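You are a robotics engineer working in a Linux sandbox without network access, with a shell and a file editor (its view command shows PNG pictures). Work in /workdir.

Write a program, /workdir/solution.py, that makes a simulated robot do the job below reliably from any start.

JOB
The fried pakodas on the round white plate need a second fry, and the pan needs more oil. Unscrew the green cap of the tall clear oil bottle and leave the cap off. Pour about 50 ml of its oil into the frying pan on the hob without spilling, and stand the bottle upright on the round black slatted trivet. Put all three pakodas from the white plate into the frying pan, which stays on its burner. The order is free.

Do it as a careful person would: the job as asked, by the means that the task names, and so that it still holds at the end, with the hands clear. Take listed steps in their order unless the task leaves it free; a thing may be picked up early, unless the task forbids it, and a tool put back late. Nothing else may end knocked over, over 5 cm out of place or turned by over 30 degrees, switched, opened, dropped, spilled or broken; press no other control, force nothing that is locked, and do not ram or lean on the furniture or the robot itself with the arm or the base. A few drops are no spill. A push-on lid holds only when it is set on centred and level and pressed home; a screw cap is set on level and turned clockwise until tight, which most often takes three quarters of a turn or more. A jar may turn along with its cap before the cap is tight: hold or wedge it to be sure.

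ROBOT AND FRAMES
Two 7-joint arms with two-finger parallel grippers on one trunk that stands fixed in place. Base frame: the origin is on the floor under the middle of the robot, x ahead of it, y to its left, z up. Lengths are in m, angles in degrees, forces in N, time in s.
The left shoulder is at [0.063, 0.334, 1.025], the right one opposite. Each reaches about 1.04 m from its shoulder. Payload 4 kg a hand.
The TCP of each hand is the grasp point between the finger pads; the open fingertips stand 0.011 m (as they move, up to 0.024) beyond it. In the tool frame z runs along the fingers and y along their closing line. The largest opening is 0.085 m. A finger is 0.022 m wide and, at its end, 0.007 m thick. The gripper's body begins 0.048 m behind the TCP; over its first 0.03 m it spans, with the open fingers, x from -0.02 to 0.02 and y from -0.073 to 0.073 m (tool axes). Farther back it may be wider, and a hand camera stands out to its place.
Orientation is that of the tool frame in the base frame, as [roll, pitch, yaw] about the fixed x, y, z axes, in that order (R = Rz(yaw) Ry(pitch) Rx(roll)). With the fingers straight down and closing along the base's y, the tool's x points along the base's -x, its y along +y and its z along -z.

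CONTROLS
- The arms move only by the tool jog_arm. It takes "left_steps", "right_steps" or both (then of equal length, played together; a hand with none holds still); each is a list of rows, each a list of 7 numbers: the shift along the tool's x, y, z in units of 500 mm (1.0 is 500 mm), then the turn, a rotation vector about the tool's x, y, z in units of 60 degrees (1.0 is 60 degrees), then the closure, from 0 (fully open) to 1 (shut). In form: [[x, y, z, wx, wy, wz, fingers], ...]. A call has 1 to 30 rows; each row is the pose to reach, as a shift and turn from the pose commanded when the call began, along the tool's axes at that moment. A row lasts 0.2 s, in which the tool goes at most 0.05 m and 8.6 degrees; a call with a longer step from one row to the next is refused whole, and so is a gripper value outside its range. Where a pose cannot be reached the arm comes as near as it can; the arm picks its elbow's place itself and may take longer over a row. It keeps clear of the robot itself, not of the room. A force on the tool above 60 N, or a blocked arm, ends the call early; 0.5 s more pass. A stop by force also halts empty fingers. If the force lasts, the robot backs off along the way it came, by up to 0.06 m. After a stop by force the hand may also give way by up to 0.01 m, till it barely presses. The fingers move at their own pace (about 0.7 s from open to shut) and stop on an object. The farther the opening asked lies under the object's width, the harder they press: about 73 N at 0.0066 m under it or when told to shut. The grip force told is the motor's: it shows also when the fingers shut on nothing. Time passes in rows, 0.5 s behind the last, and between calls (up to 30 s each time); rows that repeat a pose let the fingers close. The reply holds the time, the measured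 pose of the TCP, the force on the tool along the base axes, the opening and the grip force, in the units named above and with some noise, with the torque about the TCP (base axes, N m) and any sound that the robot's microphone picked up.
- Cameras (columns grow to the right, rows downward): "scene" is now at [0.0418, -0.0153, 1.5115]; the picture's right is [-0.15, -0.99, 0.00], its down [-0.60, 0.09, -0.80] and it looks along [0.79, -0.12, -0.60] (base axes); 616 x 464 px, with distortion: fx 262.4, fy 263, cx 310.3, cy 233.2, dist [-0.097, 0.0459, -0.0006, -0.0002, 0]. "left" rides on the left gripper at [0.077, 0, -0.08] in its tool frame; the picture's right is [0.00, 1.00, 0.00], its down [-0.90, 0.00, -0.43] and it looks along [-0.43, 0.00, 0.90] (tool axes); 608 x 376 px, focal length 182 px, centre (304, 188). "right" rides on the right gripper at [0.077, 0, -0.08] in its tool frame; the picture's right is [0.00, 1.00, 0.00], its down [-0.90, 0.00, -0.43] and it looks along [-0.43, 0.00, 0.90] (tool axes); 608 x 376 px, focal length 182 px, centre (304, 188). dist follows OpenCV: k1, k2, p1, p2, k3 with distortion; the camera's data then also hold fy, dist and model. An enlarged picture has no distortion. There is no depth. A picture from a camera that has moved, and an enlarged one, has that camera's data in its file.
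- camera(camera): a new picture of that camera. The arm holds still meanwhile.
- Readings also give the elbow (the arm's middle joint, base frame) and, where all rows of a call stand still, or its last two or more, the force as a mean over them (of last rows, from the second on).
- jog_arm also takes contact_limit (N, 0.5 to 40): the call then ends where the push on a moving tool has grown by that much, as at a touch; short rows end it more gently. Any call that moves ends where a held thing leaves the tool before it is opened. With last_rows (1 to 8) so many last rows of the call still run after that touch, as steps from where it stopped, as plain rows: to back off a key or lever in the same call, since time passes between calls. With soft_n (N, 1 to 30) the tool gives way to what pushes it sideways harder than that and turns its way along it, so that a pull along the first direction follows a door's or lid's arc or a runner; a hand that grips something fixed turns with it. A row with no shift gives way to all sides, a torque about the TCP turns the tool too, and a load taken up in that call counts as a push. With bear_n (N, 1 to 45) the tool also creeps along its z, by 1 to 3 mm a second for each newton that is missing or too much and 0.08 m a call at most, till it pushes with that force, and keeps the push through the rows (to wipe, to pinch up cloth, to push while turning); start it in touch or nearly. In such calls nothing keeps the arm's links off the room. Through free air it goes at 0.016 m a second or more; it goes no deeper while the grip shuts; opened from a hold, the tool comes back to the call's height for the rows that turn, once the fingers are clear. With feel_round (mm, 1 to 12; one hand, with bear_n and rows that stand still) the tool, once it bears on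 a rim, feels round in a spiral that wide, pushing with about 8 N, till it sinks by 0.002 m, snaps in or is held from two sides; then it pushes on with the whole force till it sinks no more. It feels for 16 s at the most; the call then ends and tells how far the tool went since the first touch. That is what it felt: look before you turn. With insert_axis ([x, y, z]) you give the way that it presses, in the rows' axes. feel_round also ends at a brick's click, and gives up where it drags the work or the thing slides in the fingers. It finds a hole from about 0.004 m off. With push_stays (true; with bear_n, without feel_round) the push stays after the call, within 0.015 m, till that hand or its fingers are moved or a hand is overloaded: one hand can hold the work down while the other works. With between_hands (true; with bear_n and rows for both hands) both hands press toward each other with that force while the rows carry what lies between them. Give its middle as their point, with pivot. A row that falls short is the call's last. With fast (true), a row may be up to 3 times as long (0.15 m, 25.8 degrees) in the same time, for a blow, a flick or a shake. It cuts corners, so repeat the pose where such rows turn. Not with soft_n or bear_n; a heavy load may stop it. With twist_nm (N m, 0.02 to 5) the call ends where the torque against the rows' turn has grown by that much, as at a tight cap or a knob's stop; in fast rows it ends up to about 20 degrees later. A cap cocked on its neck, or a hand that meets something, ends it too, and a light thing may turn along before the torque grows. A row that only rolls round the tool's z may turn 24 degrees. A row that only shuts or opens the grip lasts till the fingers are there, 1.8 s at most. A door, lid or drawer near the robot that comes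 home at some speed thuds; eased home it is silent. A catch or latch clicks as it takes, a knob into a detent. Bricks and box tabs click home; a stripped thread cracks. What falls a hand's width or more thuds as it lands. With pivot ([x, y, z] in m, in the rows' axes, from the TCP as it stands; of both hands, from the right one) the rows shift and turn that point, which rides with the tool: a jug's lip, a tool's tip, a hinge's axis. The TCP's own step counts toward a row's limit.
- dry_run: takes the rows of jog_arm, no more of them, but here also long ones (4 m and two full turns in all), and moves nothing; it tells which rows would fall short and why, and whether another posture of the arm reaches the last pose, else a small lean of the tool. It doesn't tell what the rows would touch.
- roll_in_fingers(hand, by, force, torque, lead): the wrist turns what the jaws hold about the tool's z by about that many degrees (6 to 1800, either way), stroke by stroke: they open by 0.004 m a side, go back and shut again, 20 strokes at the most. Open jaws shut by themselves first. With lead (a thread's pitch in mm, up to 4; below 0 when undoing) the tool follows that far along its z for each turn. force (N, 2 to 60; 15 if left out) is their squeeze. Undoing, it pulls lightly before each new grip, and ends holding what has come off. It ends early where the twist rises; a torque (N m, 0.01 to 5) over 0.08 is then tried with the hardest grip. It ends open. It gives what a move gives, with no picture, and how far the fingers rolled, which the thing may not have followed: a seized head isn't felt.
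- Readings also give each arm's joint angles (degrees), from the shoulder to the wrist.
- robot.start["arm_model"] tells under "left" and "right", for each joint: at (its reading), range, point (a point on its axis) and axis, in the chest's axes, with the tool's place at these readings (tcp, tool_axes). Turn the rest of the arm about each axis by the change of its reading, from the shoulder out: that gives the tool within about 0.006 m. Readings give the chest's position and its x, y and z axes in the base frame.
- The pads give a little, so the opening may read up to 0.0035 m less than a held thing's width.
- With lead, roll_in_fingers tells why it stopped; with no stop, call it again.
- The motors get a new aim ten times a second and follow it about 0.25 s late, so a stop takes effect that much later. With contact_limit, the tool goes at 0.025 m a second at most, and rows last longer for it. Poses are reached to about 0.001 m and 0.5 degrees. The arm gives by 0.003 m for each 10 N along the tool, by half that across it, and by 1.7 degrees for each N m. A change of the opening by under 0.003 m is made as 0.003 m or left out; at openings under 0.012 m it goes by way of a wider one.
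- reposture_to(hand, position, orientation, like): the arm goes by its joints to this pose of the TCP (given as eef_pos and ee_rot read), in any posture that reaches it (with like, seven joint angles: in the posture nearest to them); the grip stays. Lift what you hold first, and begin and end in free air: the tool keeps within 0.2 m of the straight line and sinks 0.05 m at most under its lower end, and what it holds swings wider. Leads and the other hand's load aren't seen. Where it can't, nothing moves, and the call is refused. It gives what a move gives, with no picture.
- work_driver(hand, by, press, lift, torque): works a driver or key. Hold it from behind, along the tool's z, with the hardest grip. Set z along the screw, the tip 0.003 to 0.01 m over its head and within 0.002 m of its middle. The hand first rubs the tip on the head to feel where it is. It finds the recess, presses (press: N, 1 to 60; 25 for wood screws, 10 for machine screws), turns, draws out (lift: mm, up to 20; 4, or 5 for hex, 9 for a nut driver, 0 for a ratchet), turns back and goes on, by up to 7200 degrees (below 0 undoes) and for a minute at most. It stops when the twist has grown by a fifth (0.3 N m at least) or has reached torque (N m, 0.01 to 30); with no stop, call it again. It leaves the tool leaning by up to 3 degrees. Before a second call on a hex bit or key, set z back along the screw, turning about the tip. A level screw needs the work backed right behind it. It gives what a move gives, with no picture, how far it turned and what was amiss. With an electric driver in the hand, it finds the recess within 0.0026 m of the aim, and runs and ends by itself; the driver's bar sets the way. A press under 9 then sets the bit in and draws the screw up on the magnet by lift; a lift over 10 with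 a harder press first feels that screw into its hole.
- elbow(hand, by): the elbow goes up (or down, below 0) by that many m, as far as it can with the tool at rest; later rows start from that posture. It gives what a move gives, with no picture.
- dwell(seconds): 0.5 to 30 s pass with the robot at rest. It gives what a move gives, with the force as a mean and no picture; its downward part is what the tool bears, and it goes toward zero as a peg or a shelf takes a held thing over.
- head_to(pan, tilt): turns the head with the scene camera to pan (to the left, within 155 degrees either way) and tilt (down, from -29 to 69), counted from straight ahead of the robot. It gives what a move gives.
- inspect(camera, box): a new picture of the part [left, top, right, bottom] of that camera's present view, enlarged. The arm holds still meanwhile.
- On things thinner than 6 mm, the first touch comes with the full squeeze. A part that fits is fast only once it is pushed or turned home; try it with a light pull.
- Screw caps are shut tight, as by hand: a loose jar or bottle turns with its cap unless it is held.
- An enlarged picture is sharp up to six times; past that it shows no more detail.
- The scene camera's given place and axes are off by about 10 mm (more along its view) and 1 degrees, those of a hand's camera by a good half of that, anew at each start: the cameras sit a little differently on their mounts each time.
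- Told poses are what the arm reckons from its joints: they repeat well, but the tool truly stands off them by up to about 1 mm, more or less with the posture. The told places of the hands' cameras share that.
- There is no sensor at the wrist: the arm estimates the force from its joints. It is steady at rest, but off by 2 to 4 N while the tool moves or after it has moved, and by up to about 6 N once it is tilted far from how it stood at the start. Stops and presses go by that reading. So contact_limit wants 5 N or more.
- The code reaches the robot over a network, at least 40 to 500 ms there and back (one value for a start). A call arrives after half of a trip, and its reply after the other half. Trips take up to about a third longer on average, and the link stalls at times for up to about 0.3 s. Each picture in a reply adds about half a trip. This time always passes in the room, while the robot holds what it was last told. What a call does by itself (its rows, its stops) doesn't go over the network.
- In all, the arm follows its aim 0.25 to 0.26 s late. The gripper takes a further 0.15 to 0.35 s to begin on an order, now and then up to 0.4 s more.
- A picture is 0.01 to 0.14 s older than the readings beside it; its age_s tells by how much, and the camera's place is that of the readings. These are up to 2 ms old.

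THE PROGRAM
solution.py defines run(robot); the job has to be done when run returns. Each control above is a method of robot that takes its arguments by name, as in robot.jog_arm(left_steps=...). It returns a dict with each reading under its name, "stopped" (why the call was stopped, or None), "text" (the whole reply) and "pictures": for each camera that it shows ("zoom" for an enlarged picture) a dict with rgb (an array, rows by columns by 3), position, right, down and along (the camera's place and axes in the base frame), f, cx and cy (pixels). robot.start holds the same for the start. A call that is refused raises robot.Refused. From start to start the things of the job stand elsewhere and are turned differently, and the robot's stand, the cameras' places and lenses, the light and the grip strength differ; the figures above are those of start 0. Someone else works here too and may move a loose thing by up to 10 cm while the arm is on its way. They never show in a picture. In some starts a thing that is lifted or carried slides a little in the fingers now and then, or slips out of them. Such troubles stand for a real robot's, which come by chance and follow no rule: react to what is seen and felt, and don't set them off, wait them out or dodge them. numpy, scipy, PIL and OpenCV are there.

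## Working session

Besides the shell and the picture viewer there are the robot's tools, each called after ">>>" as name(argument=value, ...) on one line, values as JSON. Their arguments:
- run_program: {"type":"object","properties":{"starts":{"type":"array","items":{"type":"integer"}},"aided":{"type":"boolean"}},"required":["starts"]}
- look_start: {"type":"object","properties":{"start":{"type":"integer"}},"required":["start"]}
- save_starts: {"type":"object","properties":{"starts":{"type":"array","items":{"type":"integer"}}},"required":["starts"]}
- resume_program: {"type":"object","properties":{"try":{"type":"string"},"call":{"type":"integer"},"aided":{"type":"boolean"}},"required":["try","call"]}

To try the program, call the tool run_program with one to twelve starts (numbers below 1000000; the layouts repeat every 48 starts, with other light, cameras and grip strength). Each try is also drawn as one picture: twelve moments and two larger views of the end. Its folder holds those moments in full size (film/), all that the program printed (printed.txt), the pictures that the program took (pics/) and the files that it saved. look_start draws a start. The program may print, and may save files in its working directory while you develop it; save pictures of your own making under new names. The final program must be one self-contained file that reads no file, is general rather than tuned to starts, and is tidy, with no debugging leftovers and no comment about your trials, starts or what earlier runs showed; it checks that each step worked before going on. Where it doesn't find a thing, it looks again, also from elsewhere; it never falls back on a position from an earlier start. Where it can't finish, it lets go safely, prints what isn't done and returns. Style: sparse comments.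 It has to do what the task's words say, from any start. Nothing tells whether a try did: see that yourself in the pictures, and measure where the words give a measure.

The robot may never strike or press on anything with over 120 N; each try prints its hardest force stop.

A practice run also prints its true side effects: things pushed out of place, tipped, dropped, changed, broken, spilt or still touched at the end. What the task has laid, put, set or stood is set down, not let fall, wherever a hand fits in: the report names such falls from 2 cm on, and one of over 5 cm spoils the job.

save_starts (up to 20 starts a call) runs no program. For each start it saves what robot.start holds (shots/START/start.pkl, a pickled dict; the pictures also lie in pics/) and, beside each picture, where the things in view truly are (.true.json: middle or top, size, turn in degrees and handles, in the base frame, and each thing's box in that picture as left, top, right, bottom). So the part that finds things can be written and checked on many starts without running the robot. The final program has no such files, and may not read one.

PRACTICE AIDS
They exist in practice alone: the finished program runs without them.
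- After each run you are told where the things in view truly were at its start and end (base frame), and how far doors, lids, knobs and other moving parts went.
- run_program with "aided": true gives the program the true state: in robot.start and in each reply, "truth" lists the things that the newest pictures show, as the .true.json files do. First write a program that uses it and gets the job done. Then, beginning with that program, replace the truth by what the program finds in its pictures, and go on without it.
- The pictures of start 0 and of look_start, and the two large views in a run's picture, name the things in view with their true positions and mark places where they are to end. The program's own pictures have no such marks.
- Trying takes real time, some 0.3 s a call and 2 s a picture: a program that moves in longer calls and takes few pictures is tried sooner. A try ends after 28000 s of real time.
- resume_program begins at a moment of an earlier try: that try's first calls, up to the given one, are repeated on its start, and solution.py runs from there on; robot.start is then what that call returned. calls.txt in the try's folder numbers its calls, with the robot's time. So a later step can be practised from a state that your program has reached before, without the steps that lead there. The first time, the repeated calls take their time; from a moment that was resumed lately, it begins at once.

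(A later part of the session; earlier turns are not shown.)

```bash
cd /workdir; cut -c1-200 runs/035_start973/log.txt | grep -v " gap " | head -90; echo; grep -v -E " gap |PASS" runs/035_start972/log.txt | cut -c1-200 | tail -60; ls runs/035_start973/pics | head -70 | tr '\n' ' '
```

```text
[11 23.4] right mount [-5.419 -5.585  9.175 -6.325  1.653 -0.501]
[22 47.7] left mount [ -0.713 -15.201   3.658   8.265  -0.423   2.804]
[22 47.7] pan [ 0.842 -0.002  0.961]
[22 47.7] plate [0.504 0.276 0.89 ]
[22 47.7] trivet [0.451 0.054 0.888]
[24 51.2] lumps 3
[26 54.6]  sight [0.55  0.276 0.888]
[28 59.9]  sight [0.551 0.286 0.888]
[28 59.9]  lump yaw -82 width 0.0280 [0.55  0.281 0.888]
[30 65.0]  sight None
[34 70.8] lumps 3
[36 74.7]  sight [0.485 0.236 0.888]
[38 79.9]  sight [0.487 0.244 0.888]
[38 79.9]  lump yaw -97 width 0.0302 [0.486 0.24  0.888]
[40 85.2]  sight None
[44 91.5] lumps 3
[46 95.0]  sight [0.485 0.235 0.888]
[48 100.3]  sight [0.487 0.245 0.888]
[48 100.3]  lump yaw -81 width 0.0301 [0.486 0.24  0.888]
[50 105.2]  sight None
[54 111.0] lumps 3
[56 114.8]  sight [0.485 0.235 0.888]
[58 120.2]  sight [0.487 0.245 0.888]
[58 120.2]  lump yaw -81 width 0.0303 [0.486 0.24  0.888]
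[60 125.1]  sight None
[64 130.9] lumps 3
[66 134.5]  sight [0.485 0.235 0.888]
[68 139.8]  sight [0.487 0.245 0.888]
[68 139.8]  lump yaw -97 width 0.0302 [0.486 0.24  0.888]
[70 145.1]  sight None
[74 151.3] lumps 3
[76 154.9]  sight [0.485 0.235 0.888]
[78 160.2]  sight [0.487 0.245 0.888]
[78 160.2]  lump yaw -81 width 0.0303 [0.486 0.24  0.888]
[80 165.1]  sight None
[84 170.9] lumps 3
[86 174.5]  sight [0.485 0.236 0.888]
[88 179.8]  sight [0.487 0.245 0.888]
[88 179.8]  lump yaw -81 width 0.0304 [0.486 0.24  0.888]
[90 184.7]  sight None
[94 190.6] lumps 3
[96 194.1]  sight [0.485 0.235 0.888]
[98 199.4]  sight [0.487 0.245 0.888]
[98 199.4]  lump yaw -81 width 0.0304 [0.486 0.24  0.888]
[100 204.3]  sight None
[104 210.2] lumps 3
[106 213.7]  sight [0.485 0.235 0.888]
[108 219.0]  sight [0.487 0.245 0.888]
[108 219.0]  lump yaw -81 width 0.0305 [0.486 0.24  0.888]
[110 223.9]  sight None
[114 229.8] lumps 3
[116 233.4]  sight [0.485 0.235 0.888]
[118 238.7]  sight [0.487 0.244 0.888]
[118 238.7]  lump yaw -81 width 0.0301 [0.486 0.24  0.888]
[120 243.6]  sight None
[122 246.4] NOT DONE putting the three pakodas into the pan 0 of them are in the pan
[124 250.1] cap [ 0.548 -0.322  1.146]
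[129 256.4]  cap [ 0.548 -0.324  1.146]
[132 261.9]  cap [ 0.548 -0.315  1.146]
[135 265.3]  cap [ 0.552 -0.319  1.146]
[139 268.5]  cap down [ 0.553 -0.319  1.146]
[142 272.8]  cap grip 0.036 57.6 -1.0
[143 272.8]  trivet [0.442 0.052 0.888]
[143 272.8] front edge 0.7400000000000004
[143 272.8] NOT DONE opening the bottle, pouring and standing it on the trivet there is no free place to open the bottle
[144 274.2]    ! jog_arm stopped in row 3 (right hand): the force on the tool changed by as much as was asked; the commanded pose now lies on the row's line, as far along as t {}

[32 69.1]  sight None
[36 75.3] lumps 3
[38 78.7]  sight [0.6   0.282 0.888]
[40 84.0]  sight [0.599 0.28  0.888]
[40 84.0]  lump yaw -82 width 0.0289 [0.6   0.281 0.888]
[42 89.2]  sight [0.6   0.281 0.888]
[44 91.8]  sight [0.602 0.275 0.888]
[59 115.3]  lifted 0.0288 2.9
[61 121.9]  over pan 0.0288 3.0 [-37.184  14.855  58.422]
[62 121.9]  pan [0.889 0.    0.961]
[64 126.0]  release [-0.284  0.255  0.622] 0.0288 3.4
[69 131.5]  pan [0.888 0.    0.961]
[69 131.5] in pan [array([  8.193, -32.631])] []
[71 134.7] lumps 2
[73 138.4]  sight [0.536 0.24  0.888]
[75 143.7]  sight [0.535 0.239 0.888]
[75 143.7]  lump yaw -79 width 0.0325 [0.535 0.24  0.888]
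[77 148.7]  sight [0.536 0.24  0.888]
[79 151.3]  sight [0.537 0.24  0.888]
[109 197.3]  lifted 0.0276 3.4
[111 203.7]  over pan 0.0276 3.0 [-37.545  14.033  59.015]
[112 203.7]  pan [ 0.889 -0.     0.961]
[114 207.8]  release [ 0.655 -0.267  0.615] 0.0276 2.8
[119 213.2]  pan [0.888 0.001 0.961]
[119 213.2] in pan [array([  9.218, -34.276]), array([30.183, 22.155])] []
[121 216.1] lumps 1
[123 219.4]  sight [0.535 0.319 0.888]
[125 224.8]  sight [0.534 0.318 0.888]
[125 224.8]  lump yaw -90 width 0.0297 [0.535 0.319 0.888]
[127 230.2]  sight [0.535 0.32  0.888]
[129 232.7]  sight [0.536 0.319 0.888]
[147 261.5]  lifted 0.0276 2.3
[149 268.1]  over pan 0.0276 2.3 [-37.675  14.264  59.401]
[150 268.1]  pan [0.89  0.    0.961]
[152 272.1]  release [ 0.025 -0.136 -0.399] 0.0276 2.7
[157 277.5]  pan [0.888 0.001 0.961]
[157 277.5] in pan [array([ 11.127, -34.841]), array([29.344, 22.899])] []
[159 280.4] lumps 0
[161 282.3] cap [ 0.57  -0.369  1.146]
[166 288.7]  cap [ 0.58  -0.379  1.146]
[169 294.3]  cap [ 0.58  -0.365  1.146]
[172 297.8]  cap [ 0.587 -0.372  1.146]
[176 301.2]  cap down [ 0.589 -0.372  1.146]
[181 306.5]  cap [ 0.581 -0.379  1.146]
[184 312.1]  cap [ 0.581 -0.366  1.146]
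[187 315.6]  cap [ 0.588 -0.372  1.146]
[191 318.8]  cap down [ 0.589 -0.372  1.146]
[196 324.2]  cap [ 0.581 -0.379  1.146]
[199 329.7]  cap [ 0.581 -0.366  1.146]
[202 333.4]  cap [ 0.588 -0.372  1.146]
[206 336.8]  cap down [ 0.589 -0.372  1.146]
[211 342.2]  cap [ 0.581 -0.379  1.146]
[214 347.8]  cap [ 0.581 -0.366  1.146]
[217 351.4]  cap [ 0.587 -0.372  1.146]
[221 354.5]  cap down [ 0.589 -0.372  1.146]
[226 359.9]  cap [ 0.581 -0.379  1.146]
[229 365.4]  cap [ 0.581 -0.365  1.146]
[232 368.9]  cap [ 0.588 -0.372  1.146]
[236 372.2]  cap down [ 0.589 -0.372  1.146]
[236 372.2] NOT DONE opening the bottle, pouring and standing it on the trivet the right hand got no hold of the cap
000_left.json 000_left.png 000_right.json 000_right.png 000_scene.json 000_scene.png 003_right.json 003_right.png 006_right.json 006_right.png 008_right.json 008_right.png 011_right.json 011_right.png 014_right.json 014_right.png 018_left.json 018_left.png 020_left.json 020_left.png 023_left.json 023_left.png 025_left.json 025_left.png 028_left.json 028_left.png 030_left.json 030_left.png 033_left.json 033_left.png 036_left.json 036_left.png 039_left.json 039_left.png 044_left.json 044_left.png 046_left.json 046_left.png 049_left.json 049_left.png 052_left.json 052_left.png 057_left.json 057_left.png 059_left.json 059_left.png 062_left.json 062_left.png 064_left.json 064_left.png 069_left.json 069_left.png 072_left.json 072_left.png 074_left.json 074_left.png 077_left.json 077_left.png 081_left.json 081_left.png 084_left.json 084_left.png 086_left.json 086_left.png 089_left.json 089_left.png 093_left.json 093_left.png 096_left.json 096_left.png 
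```

```bash
cd /workdir; sed -n 200,340p dev/b_see.py; cat mont.py | head -30
```

```text
        centre, size = middle(outline)
        p = on_level(pic, centre, top - half)
        if (p - pic['position']) @ pic['along'] < 0.05 or not (area[0] < p[0] < area[1] and area[2] < p[1] < area[3]):
            continue
        guess = p + half * UP
        for _ in range(3):
            expected, expected_size = middle(project(pic, guess + shape))
            guess = guess + p - on_level(pic, expected, p[2])
        if abs(np.log(size / expected_size)) < best:
            best, found = abs(np.log(size / expected_size)), guess
    return found


def find_cap(pic, area=WORKTOP):
    return find_green(pic, COUNTER + CAP_TOP, COUNTER + CAP_TOP - 0.025, area)


def label_fit(pic, rim_of, spans, arc=(0, 360)):
    """The best fit of the top edge of the bottle's label, which rim_of(x) gives as its middle and axes.

    Each part of x is sought within its span (reach, step, cost of a step). Returns x and how well it fits, up to 1.
    """
    section = np.c_[BOTTLE_HALF * bottle_section(np.linspace(*arc, 90, endpoint=False)), np.zeros(90)]
    reach, step, cost = np.array(spans, float).T
    rgb = cv2.GaussianBlur(pic['rgb'].astype(np.float32), (0, 0), 1)
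    yellow = np.minimum(rgb[..., 0], rgb[..., 1]) - rgb[..., 2]

    def contrast(x, gap):
        middle, axes = rim_of(x)
        uv = project(pic, middle + (section + [[-gap * UP], [gap * UP]]) @ axes.T).astype(np.float32) - 0.5
        below, above = cv2.remap(yellow, uv[..., 0], uv[..., 1], cv2.INTER_LINEAR)
        return np.tanh((below - above) / 30).mean() - np.abs(x / step) @ cost

    grid = sorted(product(*(np.arange(-r, r + s / 2, s) for r, s in zip(reach, step))), key=lambda x: -contrast(x, 0.002))
    fits = [minimize(lambda u: -contrast(u * step, 0.001), x / step, method='Nelder-Mead',
                     options={'initial_simplex': x / step + np.vstack([0 * step, 0.6 * np.eye(len(x))]), 'xatol': 0.02})
            for x in grid[:6]]
    best = min(fits, key=lambda fit: fit.fun)
    return best.x * step, -best.fun


def find_facing(pic, foot):
    """Which way the sides of the standing bottle face (degrees), or None."""
    ahead = unit(at_height(foot - pic['position'], 0))

    def rim_of(x):
        return foot + (LABEL_TOP + x[1]) * UP + x[2] * np.cross(UP, ahead) + x[3] * ahead, turn(UP, x[0])

    x, seen = label_fit(pic, rim_of, [(45, 7.5, 0), (0.008, 0.002, 0), (0.005, 0.0025, 0), (0.006, 0.003, 0)])
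    log(' label', x * [1, 1000, 1000, 1000], round(seen, 2))  #DEV
    return x[0] if seen > 0.45 else None


def find_seat(pic, pos, R, first=None):
    """How the bottle sits in the hand whose camera took the picture (as in held_bottle), or None.

    Once the first seat is known, the bottle is taken to slip only along the pads.
    """
    def seat(x):
        return x if first is None else first + np.insert(x, 1, 0)

    def rim_of(x):
        foot, axes = held_bottle(pos, R, seat(x))
        return foot + LABEL_TOP * axes[:, 0], np.roll(axes, -1, axis=1)

    if first is None:
        spans = [(0.012, 0.002, 0), (0.006, 0.003, 0), (0.009, 0.003, 0), (2, 2, 0)]
    else:
        spans = [(0.03, 0.002, 0.001), (0.009, 0.003, 0.02), (24, 3, 0.02)]
    # In a tipped bottle the oil bends the view of the label's lower half.
    x, seen = label_fit(pic, rim_of, spans, (95, 280) if R[2, 0] < 0.7 else (0, 360))
    log(' seat', (seat(x) - (0 if first is None else first)) * [1000, 1000, 1000, 1], round(seen, 2))  #DEV
    return seat(x) if seen > 0.3 else None


def find_oil_level(pic, foot, axes):
    """The height of the oil in the tipped bottle, from where its bright surface meets the far wall, or None."""
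    along, step = np.arange(0.142, 0.188, 0.0005), 0.00005
    wall = BOTTLE_INNER * bottle_section(np.arange(15, 150, 5))
    levels = foot[2] + along.mean() * axes[2, 0] + np.arange(0.012, -0.034, -step)
    height = levels[:, None] - foot[2] - along * axes[2, 0]
    y, z = (np.interp(height, wall @ axes[2, 1:], part) for part in wall.T)
    rgb, seen = sample(pic, foot + np.stack([along + 0 * y, y, z], -1) @ axes.T)
    red = np.log(rgb[..., 0] + 20)
    sharp, lasting = (np.r_[-np.ones(n), 0, np.ones(n)][:, None] / n for n in (14, 50))
    rise = np.minimum(correlate(red, sharp), correlate(red, lasting)) * (correlate(seen, np.abs(lasting)) > 1.99)
    rise = rise.mean(1) * (levels < pic['position'][2] + 0.001)
    if rise.max() < 0.1:
        return None
    top = np.argmax(rise > 0.6 * rise.max())
    edge = np.s_[top:top + 40]
    log('   rise %.2f dep %.1f' % (rise.max(), 1000 * (pic['position'][2] - levels[top])))  #DEV
    return np.average(levels[edge], weights=np.clip(rise[edge] - 0.6 * rise[edge].max(), 0, None))


def breadth(outline, yaw):
    return np.ptp(outline @ heading(yaw)[:2])


def find_pakodas(pic, z, area):
    """The middle and outline of each golden lump of a pakoda's size, taken to lie at height z."""
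    plan = Plan(pic, z, area, 0.001)
    gold = (yellowness(cv2.GaussianBlur(plan.rgb, (0, 0), 1.2)) > 0.09) & (plan.grey > 70)
    gold = morph(morph(gold, cv2.MORPH_CLOSE, 7), cv2.MORPH_OPEN, 13)
    nearest_core = cv2.distanceTransformWithLabels(1 - morph(gold, cv2.MORPH_ERODE, 25), cv2.DIST_L2, 3)[1]
    found = []
    for outline, filled in blobs(gold & (morph(nearest_core, cv2.MORPH_GRADIENT, 3) == 0)):
        outline = outline[:, ::-1] - 0.5
        widths = [breadth(outline, yaw) for yaw in range(0, 180, 15)]
        if 20 < min(widths) and max(widths) < 60 and filled > 0.55 * min(widths) * max(widths):
            origin = plan.points[0, 0]
            found.append((origin + np.r_[middle(outline)[0], 0] * plan.cell, origin[:2] + outline * plan.cell))
    return found


def bare_worktop(pics, bottle, trivet):
    """Points on the worktop, and how far the bare surface reaches round each."""
    plans = [Plan(p, COUNTER, WORKTOP, 0.005) for p in pics]
    points = plans[0].points
    beside = (apart(points, bottle) > 0.06) & (apart(points, bottle) < 0.15)
    dark, seen = [], []
    for pic, plan in zip(pics, plans):
        seen.append(plan.seen & clear_of_hand(pic, points))
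        grey = cv2.medianBlur(plan.grey, 3)
        dark.append(seen[-1] & (grey < 1.6 * np.percentile(grey[seen[-1] & beside], 30) + 12)
                    if (seen[-1] & beside).sum() > 100 else seen[-1] & False)
    share = np.sum(dark, (0, 2)) / np.maximum(np.sum(seen, (0, 2)), 1)
    front_edge = np.argmax(share[2:] - share[:-2]) + 1
    bare = (np.any(dark, 0) | (apart(points, bottle) < 0.06)) & (apart(points, trivet) > TRIVET_RADIUS)
    bare[:front_edge + 1] = False
    log('front edge', points[front_edge, 0, 0])  #DEV
    labels = cv2.connectedComponents(morph(bare, cv2.MORPH_OPEN, 7))[1]
    bare = labels == np.argmax(np.bincount(labels.ravel(), labels.ravel() > 0))
    room = cv2.distanceTransform(np.pad(bare, 1).astype(np.uint8), cv2.DIST_L2, 5)[1:-1, 1:-1] * plans[0].cell
    return points[::2, ::2].reshape(-1, 3), room[::2, ::2].ravel()


import sys
from PIL import Image
out=sys.argv[1]; cols=int(sys.argv[2]); sc=float(sys.argv[3]); fs=sys.argv[4:]
ims=[Image.open(f).convert('RGB') for f in fs]
w=max(i.width for i in ims); h=max(i.height for i in ims)
W=Image.new('RGB',(w*cols,h*((len(ims)+cols-1)//cols)))
for k,m in enumerate(ims): W.paste(m,(w*(k%cols),h*(k//cols)))
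if sc!=1: W=W.resize((int(W.width*sc),int(W.height*sc)),Image.LANCZOS)
W.save(out)
```

```bash
cd /workdir; cat runs/035_start973/calls.txt | sed -n 1,32p | cut -c1-110; ls runs/035_start973/pics/*.png | sed -n 4,22p | tr '\n' ' '; P=runs/035_start973/pics; python3 mont.py /tmp/m.png 3 0.9 $(ls $P/*.png | sed -n '4,21p' | sed -n '1p;2p;5p;6p;7p;10p;11p;12p;13p;14p;15p;16p'); for f in runs/03[045]_start*/log.txt; do echo $f $(grep -h mount $f | cut -d']' -f2 | tr -s ' '); done
```

```text
1 1.1 s head_to
2 3.9 s reposture_to
3 3.9 s camera
4 8.0 s reposture_to
5 8.1 s camera
6 12.4 s reposture_to
7 12.5 s camera
8 16.8 s reposture_to
9 16.9 s camera
10 23.4 s reposture_to
11 23.4 s camera
12 27.2 s reposture_to
13 28.9 s reposture_to
14 29.0 s camera
15 33.0 s reposture_to
16 33.1 s camera
17 37.4 s reposture_to
18 37.5 s camera
19 41.8 s reposture_to
20 41.9 s camera
21 47.7 s reposture_to
22 47.8 s camera
23 51.2 s jog_arm
24 51.3 s camera
25 54.6 s jog_arm
26 54.7 s camera
27 59.9 s jog_arm
28 60.0 s camera
29 65.0 s jog_arm
30 65.1 s camera
31 65.9 s jog_arm
32 67.9 s jog_arm
runs/035_start973/pics/003_right.png runs/035_start973/pics/006_right.png runs/035_start973/pics/008_right.png runs/035_start973/pics/011_right.png runs/035_start973/pics/014_right.png runs/035_start973/pics/018_left.png runs/035_start973/pics/020_left.png runs/035_start973/pics/023_left.png runs/035_start973/pics/025_left.png runs/035_start973/pics/028_left.png runs/035_start973/pics/030_left.png runs/035_start973/pics/033_left.png runs/035_start973/pics/036_left.png runs/035_start973/pics/039_left.png runs/035_start973/pics/044_left.png runs/035_start973/pics/046_left.png runs/035_start973/pics/049_left.png runs/035_start973/pics/052_left.png runs/035_start973/pics/057_left.png runs/030_start1/log.txt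 right mount [ 0.912 -2.165 6.06 18.288 -0.107 -9.915 left mount [ -0.844 0.363 -10.359 -1.972 -4.216 -6.251
runs/030_start103/log.txt right mount [ 7.642 0.021 13.431 2.655 -3.978 4.64 left mount [-5.335 -1.661 1.266 5.379 -3.925 1.555
runs/030_start15/log.txt right mount [ 0.079 -1.444 10.095 -7.811 -11.533 2.249 left mount [-0.882 -1.713 -7.987 10.594 0.122 -1.884
runs/030_start18/log.txt right mount [-4.495 0.214 0.596 3.784 2.006 9.282 left mount [ 4.631 0.107 -6.597 -5.102 -9.147 -0.029
runs/030_start21/log.txt right mount [ 1.246 2.18 2.491 -5.901 -3.892 -3.404 left mount [ 0.033 7.185 6.141 2.36 -7.7 -0.861
runs/030_start3/log.txt right mount [-3.812 -3.27 10.014 9.508 0.23 0.608 left mount [-1.731 -2.19 16. -5.518 -0.869 -0.967
runs/030_start33/log.txt right mount [ 1.216 -0.41 3.162 -0.927 -0.305 -10.406 left mount [ 7.637 5.565 12.3 0.795 -7.294 -8.292
runs/030_start36/log.txt right mount [ -7.016 -3.013 -10.691 11.287 6.425 3.713 left mount [ 0.682 -11.889 10.127 -7.886 -1.611 -0.094
runs/030_start5/log.txt right mount [ 4.506 -0.567 9.159 4.6 11.631 -6.621 left mount [ 1.626 1.301 0.688 3.389 -8.272 7.474
runs/030_start6/log.txt right mount [ 1.732 -10.713 5.866 5.471 3.172 -12.276 left mount [ 4.293 -7.201 0.967 8.231 6.207 6.225
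runs/030_start63/log.txt right mount [-0.46 -1.364 10.889 -8.833 -8.396 -2.824 left mount [ 1.894 -3.989 0.221 6.946 7.383 2.98
runs/030_start69/log.txt right mount [ 1.048 -2.736 -9.01 5.139 0.154 -5.976 left mount [-3.013 5.559 7.769 -7.938 -7.043 -3.102
runs/034_start1/log.txt left mount [-1.277 -2.266 -7.344 -1.555 -3.692 -5.104
runs/034_start103/log.txt left mount [-5.206 -3.282 0.807 3.226 -4.009 0.764
runs/034_start15/log.txt left mount [-0.319 -2.508 -6.682 12.291 -1.699 -1.452
runs/034_start21/log.txt left mount [ 0.402 4.8 7.605 -1.262 -8.95 -0.076
runs/034_start30/log.txt left mount [ 2.559 -3.22 2.507 -7.067 -6.392 3.783
runs/034_start33/log.txt left mount [ 7.278 5.907 11.379 1.194 -6.393 -7.845
runs/034_start36/log.txt left mount [ 0.155 -8.948 8.262 -7.463 -0.388 -1.513
runs/034_start45/log.txt left mount [ 2.042 -4.616 -10.764 -6. 0.457 4.118
runs/034_start5/log.txt left mount [ 1.735 3.414 -1.505 1.083 -8.228 7.092
runs/034_start6/log.txt left mount [ 4.423 -9.027 1.25 7.427 6.055 6.067
runs/034_start63/log.txt left mount [ 2.057 -5.653 2.062 5.19 7.311 2.152
runs/034_start69/log.txt left mount [-2.737 6.207 6.897 -9.302 -7.274 -2.729
runs/035_start960/log.txt right mount [ 0.478 0.5 1.357 4.723 -4.483 -0.274 left mount [ 3.264 -5.061 -5.388 -7.605 1.839 -6.182
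runs/035_start962/log.txt right mount [ 0.408 -4.561 -2.942 -3.065 6.581 -14.318 left mount [-5.28 -3.644 3.88 5.215 8.078 -8.485
runs/035_start964/log.txt right mount [-5.378 5.144 1.952 1.534 -8.592 13.73 left mount [ 2.126 -2.678 -1.611 -10.751 12.54 -4.385
runs/035_start968/log.txt right mount [-0.271 4.784 10.121 -5.994 12.95 2.099 left mount [ -0.129 4.473 -2.976 -14.52 -3.709 7.129
runs/035_start969/log.txt right mount [ 1.962 -9.747 -1.704 0.661 -3.715 -0.04 left mount [-5.967 5.22 11.417 3.93 -1.081 -3.249
runs/035_start970/log.txt right mount [-1.048 -0.361 2.924 6.128 -0.4 -2.925 left mount [ 4.526 -1.992 -12.846 2.792 -4.135 3.922
runs/035_start971/log.txt right mount [ 1.481 -0.639 5.889 4.002 -6.925 3.381 left mount [ 5.525 2.011 -5.773 -8.431 -1.796 0.706
runs/035_start972/log.txt right mount [ -5.934 -0.918 -16. -0.492 -8.523 -9.017 left mount [-3.131 -0.018 -1.031 -5.031 -1.426 0.785
runs/035_start973/log.txt right mount [-5.419 -5.585 9.175 -6.325 1.653 -0.501 left mount [ -0.713 -15.201 3.658 8.265 -0.423 2.804
runs/035_start974/log.txt right mount [ 0.649 -0.964 4.813 1.319 5.021 3.775 left mount [-0.205 -0.385 -5.934 12.355 -2.77 5.962
runs/035_start976/log.txt right mount [-0.102 -8.899 -3.144 -6.74 1.751 6.035 left mount [0.169 3.722 5.722 6.15 9.522 8.041
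runs/035_start977/log.txt right mount [-4.405 -4.713 -1.78 0.838 -1.266 0.587 left mount [ 1.855 -1.951 6.325 7.157 3.936 4.741
```

View /tmp/m.png

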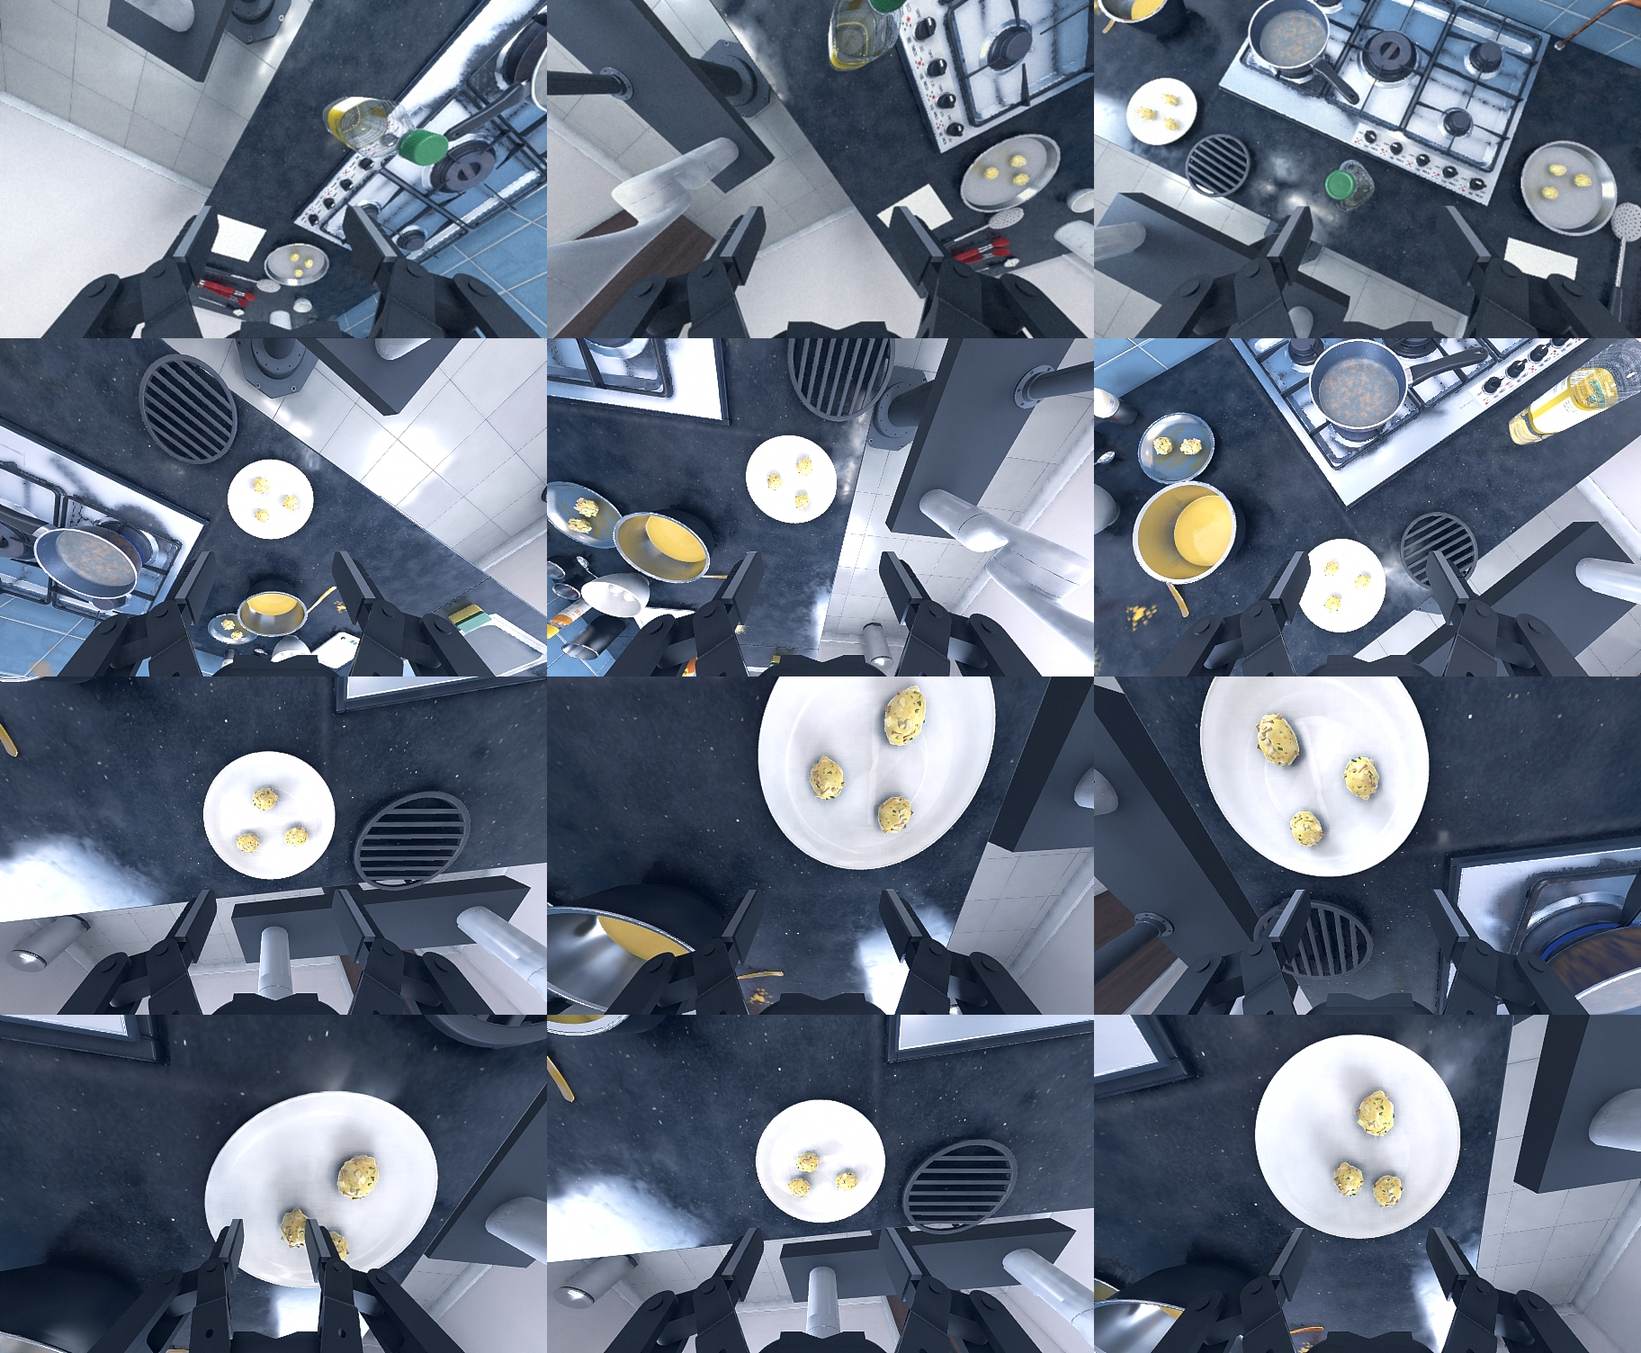

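```bash
cd /workdir; ls; ls dev; wc -l dev/*.py; grep POURED runs/035_start*/log.txt
```

```text
__pycache__
crop.py
dev
mont.py
pics
runs
shots
solution.py
start0
tab.py
a_geo.py
an33.py
an33b.py
an34.py
b_see.py
c_arm.py
cyc.py
cyc2.py
cyc3.py
d_job.py
data.py
dev_head.py
dosesim.py
dosesim2.py
e10.py
e11.py
e12.py
e13.py
e14.py
e15.py
e16.py
e17.py
e18.py
e19.py
e20.py
e21.py
e22.py
e23.py
e9.py
ev.py
griplog.sh
lib.py
mk.sh
mock.py
mock_extra.py
old
p0.py
p1.py
p2.py
p3.py
p4.py
p5.py
p6.py
p7.py
p8.py
t5.py
t6.py
t7.py
t8.py
t9.py
   154 dev/a_geo.py
    15 dev/an33.py
    18 dev/an33b.py
    21 dev/an34.py
   336 dev/b_see.py
   167 dev/c_arm.py
    15 dev/cyc.py
    14 dev/cyc2.py
    14 dev/cyc3.py
   679 dev/d_job.py
    19 dev/data.py
     6 dev/dev_head.py
    62 dev/dosesim.py
    29 dev/dosesim2.py
    19 dev/e10.py
    44 dev/e11.py
    48 dev/e12.py
   107 dev/e13.py
    55 dev/e14.py
    60 dev/e15.py
    48 dev/e16.py
    50 dev/e17.py
    44 dev/e18.py
    56 dev/e19.py
    62 dev/e20.py
    55 dev/e21.py
    48 dev/e22.py
    33 dev/e23.py
    24 dev/e9.py
    16 dev/ev.py
     7 dev/lib.py
   151 dev/mock.py
    24 dev/mock_extra.py
    29 dev/p0.py
    36 dev/p1.py
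    15 dev/p2.py
    20 dev/p3.py
    50 dev/p4.py
    20 dev/p5.py
    31 dev/p6.py
     8 dev/p7.py
    30 dev/p8.py
    17 dev/t5.py
     6 dev/t6.py
     9 dev/t7.py
    35 dev/t8.py
     6 dev/t9.py
  2812 total
runs/035_start960/log.txt:[329 480.9] POURED 47.6 [412.398 412.075 412.702 408.324 408.082] [364.498 363.064 359.499 362.428 362.089] [85.577 85.927 86.277 86.627 86.977]
runs/035_start962/log.txt:[354 576.6] POURED 45.5 [370.356 370.055 370.387 374.703 370.546] [326.096 329.484 325.34  327.48  319.556] [86.675 87.025 87.375 87.725 88.075]
runs/035_start962/log.txt:[400 620.5] POURED 55.4 [370.356 370.055 370.387 374.703 370.546] [313.734 314.273 318.54  318.008 316.701] [86.675 87.025 87.375 87.725 88.075]
runs/035_start964/log.txt:[350 513.5] POURED 52.9 [385.413 386.216 386.232 383.289 385.363] [327.726 332.898 331.444 336.662 334.799] [86.546 86.896 87.246 87.596 87.946]
runs/035_start968/log.txt:[356 531.2] POURED 45.9 [429.376 431.743 428.477 433.57  426.249] [381.483 381.901 385.94  386.201 384.238] [85.579 85.929 86.279 86.629 86.979]
runs/035_start968/log.txt:[391 561.8] POURED 51.3 [429.376 431.743 428.477 433.57  426.249] [374.554 377.8   383.337 378.514 382.276] [85.579 85.929 86.279 86.629 86.979]
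runs/035_start969/log.txt:[327 544.1] POURED 48.7 [435.097 427.465 433.541 424.747 431.09 ] [383.749 382.997 384.249 379.24  379.785] [85.96 86.31 86.66 87.01 87.36]
runs/035_start970/log.txt:[334 520.7] POURED 44.9 [381.122 379.157 380.961 381.071 372.886] [335.99  335.06  332.577 335.513 337.587] [86.44 86.79 87.14 87.49 87.84]
runs/035_start970/log.txt:[373 556.0] POURED 54.9 [381.122 379.157 380.961 381.071 372.886] [326.814 324.896 324.867 321.091 325.435] [86.44 86.79 87.14 87.49 87.84]
runs/035_start971/log.txt:[315 521.8] POURED 55.6 [394.962 402.765 406.2   400.591 404.128] [347.989 349.54  349.71  338.223 346.98 ] [86.214 86.564 86.914 87.264 87.614]
runs/035_start974/log.txt:[316 557.4] POURED 47.1 [400.539 401.88  403.183 400.6   404.812] [357.231 358.937 352.888 352.846 352.706] [85.987 86.337 86.687 87.037 87.387]
runs/035_start976/log.txt:[311 541.2] POURED 48.1 [407.682 406.089 405.332 407.076 404.179] [356.253 361.174 360.915 356.081 355.814] [86.069 86.419 86.769 87.119 87.469]
runs/035_start977/log.txt:[294 520.0] POURED 44.8 [442.956 441.114 437.923 435.182 438.639] [396.481 393.52  396.681 396.829 391.898] [85.256 85.606 85.956 86.306 86.656]
runs/035_start977/log.txt:[325 557.2] POURED 50.0 [442.956 441.114 437.923 435.182 438.639] [390.728 393.449 387.954 393.61  384.819] [85.256 85.606 85.956 86.306 86.656]
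```

```bash
cd /workdir/dev; cat a_geo.py dev_head.py; cat mk.sh
```

```text
"""Put three pakodas in the pan, uncap the oil bottle, pour 50 ml and stand the bottle on the trivet.

The left hand moves the pakodas and holds the bottle; the right hand works the cap and watches.
"""
from itertools import product

import cv2
import numpy as np
from scipy.optimize import least_squares, minimize
from scipy.spatial.transform import Rotation as Rot

X, Y, UP = np.eye(3)
OPEN = 0.085

# Heights and sizes (m)
COUNTER = 0.87
GRATE = COUNTER + 0.046
BOTTLE_HEIGHT, BOTTLE_HALF, BOTTLE_INNER, MOUTH_RADIUS = 0.273, 0.0402, 0.038, 0.0125
LABEL_TOP, SHOULDER = 0.136, (0.19, 0.245)
LIP = np.array([BOTTLE_HEIGHT, MOUTH_RADIUS, 0])
CAP_TOP, CAP_HEIGHT, CAP_RADIUS = 0.276, 0.018, 0.0183
TRIVET_TOP, TRIVET_RADIUS, SLAT_PITCH = COUNTER + 0.018, 0.09, 0.0205
PLATE_RIM, PLATE_FLOOR, PLATE_RADIUS = COUNTER + 0.02, COUNTER + 0.006, 0.1
PAN_RIM, PAN_FLOOR, PAN_RADIUS = COUNTER + 0.091, COUNTER + 0.05, 0.101
PAKODA_HALF = 0.0125

# The left hand holds the bottle this far above its foot and past its axis
BODY_GRIP, BODY_DEPTH = 0.1, 0.002

# Where to search: x from, x to, y from, y to
WORKTOP = (0.2, 0.8, -0.8, 0.55)
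HOB = (0.6, 1.1, -0.4, 0.3)


class Unfinished(Exception):
    pass


# ---------------------------------------------------------------- geometry

def unit(v):
    v = np.asarray(v, float)
    return v / np.linalg.norm(v, axis=-1, keepdims=True)


def turn(axis, deg):
    x, y, z = axis / np.linalg.norm(axis)
    k = np.array([[0, -z, y], [z, 0, -x], [-y, x, 0]])
    a = np.radians(deg)
    return np.eye(3) + np.sin(a) * k + (1 - np.cos(a)) * k @ k


def heading(deg):
    return np.array([np.cos(np.radians(deg)), np.sin(np.radians(deg)), 0.0])


def bearing(v):
    return np.degrees(np.arctan2(v[1], v[0]))


def wrap(deg, period=360):
    return (deg + period / 2) % period - period / 2


def at_height(p, z):
    return np.array([p[0], p[1], z])


def apart(a, b):
    return np.linalg.norm((np.asarray(a) - b)[..., :2], axis=-1)


def around(p, half):
    return p[0] - half, p[0] + half, p[1] - half, p[1] + half


def tool_axes(yaw, pitch, roll=0.0):
    """Fingers toward yaw and pitch degrees below level; at roll 0 the camera is on the upper side."""
    z = heading(yaw) * np.cos(np.radians(pitch)) - UP * np.sin(np.radians(pitch))
    y = heading(yaw - 90)
    return np.column_stack([np.cross(y, z), y, z]) @ turn(UP, roll)


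def fingertip(width):
    """How far the fingertips stand beyond the TCP at this opening."""
    return np.sqrt(0.057 ** 2 - (width / 2 - 0.005) ** 2) - 0.033


def bottle_section(degrees):
    """Points on the bottle's rounded square of half width 1."""
    p = np.c_[np.cos(np.radians(degrees)), np.sin(np.radians(degrees))]
    return p / np.linalg.norm(p, 3.2, axis=1, keepdims=True)


def held_bottle(pos, R, slip):
    """The foot and axes (x along it) of the bottle after it has slipped: a shift and a lean in the tool's axes."""
    axes = R @ turn(Y, slip[3])
    return pos + R @ (slip[:3] - BODY_DEPTH * UP) - BODY_GRIP * axes[:, 0], axes


def oil_volume(foot, axes, level):
    """How many millilitres of the tipped bottle lie under this level."""
    cell = 0.04
    grid = np.array(list(product(np.arange(cell / 2 - 1, 1, cell), repeat=2)))
    section = grid[np.linalg.norm(grid, 3.2, axis=1) < 1]
    along = np.arange(0.005, BOTTLE_HEIGHT, 0.002)[:, None]
    half = np.interp(along, SHOULDER, [BOTTLE_INNER, MOUTH_RADIUS])
    depth = level - foot[2] - along * axes[2, 0] - half * (section @ axes[2, 1:])
    return (np.clip(depth / (cell * half) + 0.5, 0, 1) * (cell * half) ** 2).sum() * 0.002 * 1e6


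class Chain:
    def __init__(self, model, chest, chest_axes):
        axes = np.array(chest_axes, float).T
        self.at = np.array(model['at'], float)
        low, high = np.array(model['range'], float).T
        self.low, self.high = low + [6, 6, 6, 22, 6, 4, 6], high - [6, 6, 6, 5, 6, 4, 6]
        self.point = np.array(model['point']) @ axes.T + chest
        self.axis = np.array(model['axis']) @ axes.T
        self.tcp = axes @ model['tcp'] + chest
        self.axes = axes @ np.array(model['tool_axes']).T
        self.shoulder = self.point[1]

    def forward(self, q):
        R, t, points, axes = np.eye(3), np.zeros(3), [], []
        for p, a, change in zip(self.point, self.axis, q - self.at):
            points.append(R @ p + t)
            axes.append(R @ a)
            step = turn(a, change)
            t = t + R @ (p - step @ p)
            R = R @ step
        return R @ self.tcp + t, R @ self.axes, np.array(points), np.array(axes)

    def posture(self, pos, R):
        """Joint angles for this pose with the elbow up and a margin to every limit, or None."""
        wrist = pos - R[:, 2] * np.linalg.norm(self.tcp - self.point[5]) - self.shoulder
        if not 0.25 < np.linalg.norm(wrist) < 0.73:
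            return None
        steep = R[2, 2] < -0.5
        q = np.array([bearing(wrist) * self.axis[0, 2], 30, 0, 90, 0, 70 if steep else -60, 0])
        for i in range(70):
            p, Q, points, axes = self.forward(q)
            miss = np.r_[pos - p, 0.3 * Rot.from_matrix(R @ Q.T).as_rotvec()]
            if i > 20 and np.linalg.norm(miss) < 5e-4:
                return q
            J = np.vstack([np.cross(axes, p - points).T, 0.3 * axes.T])
            inverse = J.T @ np.linalg.inv(J @ J.T + 1e-4 * np.eye(6))
            step = np.degrees(inverse @ miss)
            if i < 20:
                step -= 0.4 * q[2] * (np.eye(7) - inverse @ J)[:, 2]
            q = np.clip(q + step / max(1, np.abs(step).max() / 20), self.low, self.high)
        return None


_LOG = open('log.txt', 'w')  #DEV
_JOB = []  #DEV
def log(*a):  #DEV
    np.set_printoptions(precision=3, suppress=True, linewidth=200)  #DEV
    l = _JOB[0].link if _JOB else None  #DEV
    print('[%s %s]' % (getattr(l, 'count', 0), l.now['t']) if l else '', *a, file=_LOG, flush=True)  #DEV
#!/bin/bash
cd /workdir/dev; cat a_geo.py dev_head.py b_see.py c_arm.py d_job.py "$@" > ../solution.py; python3 -m py_compile ../solution.py
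```

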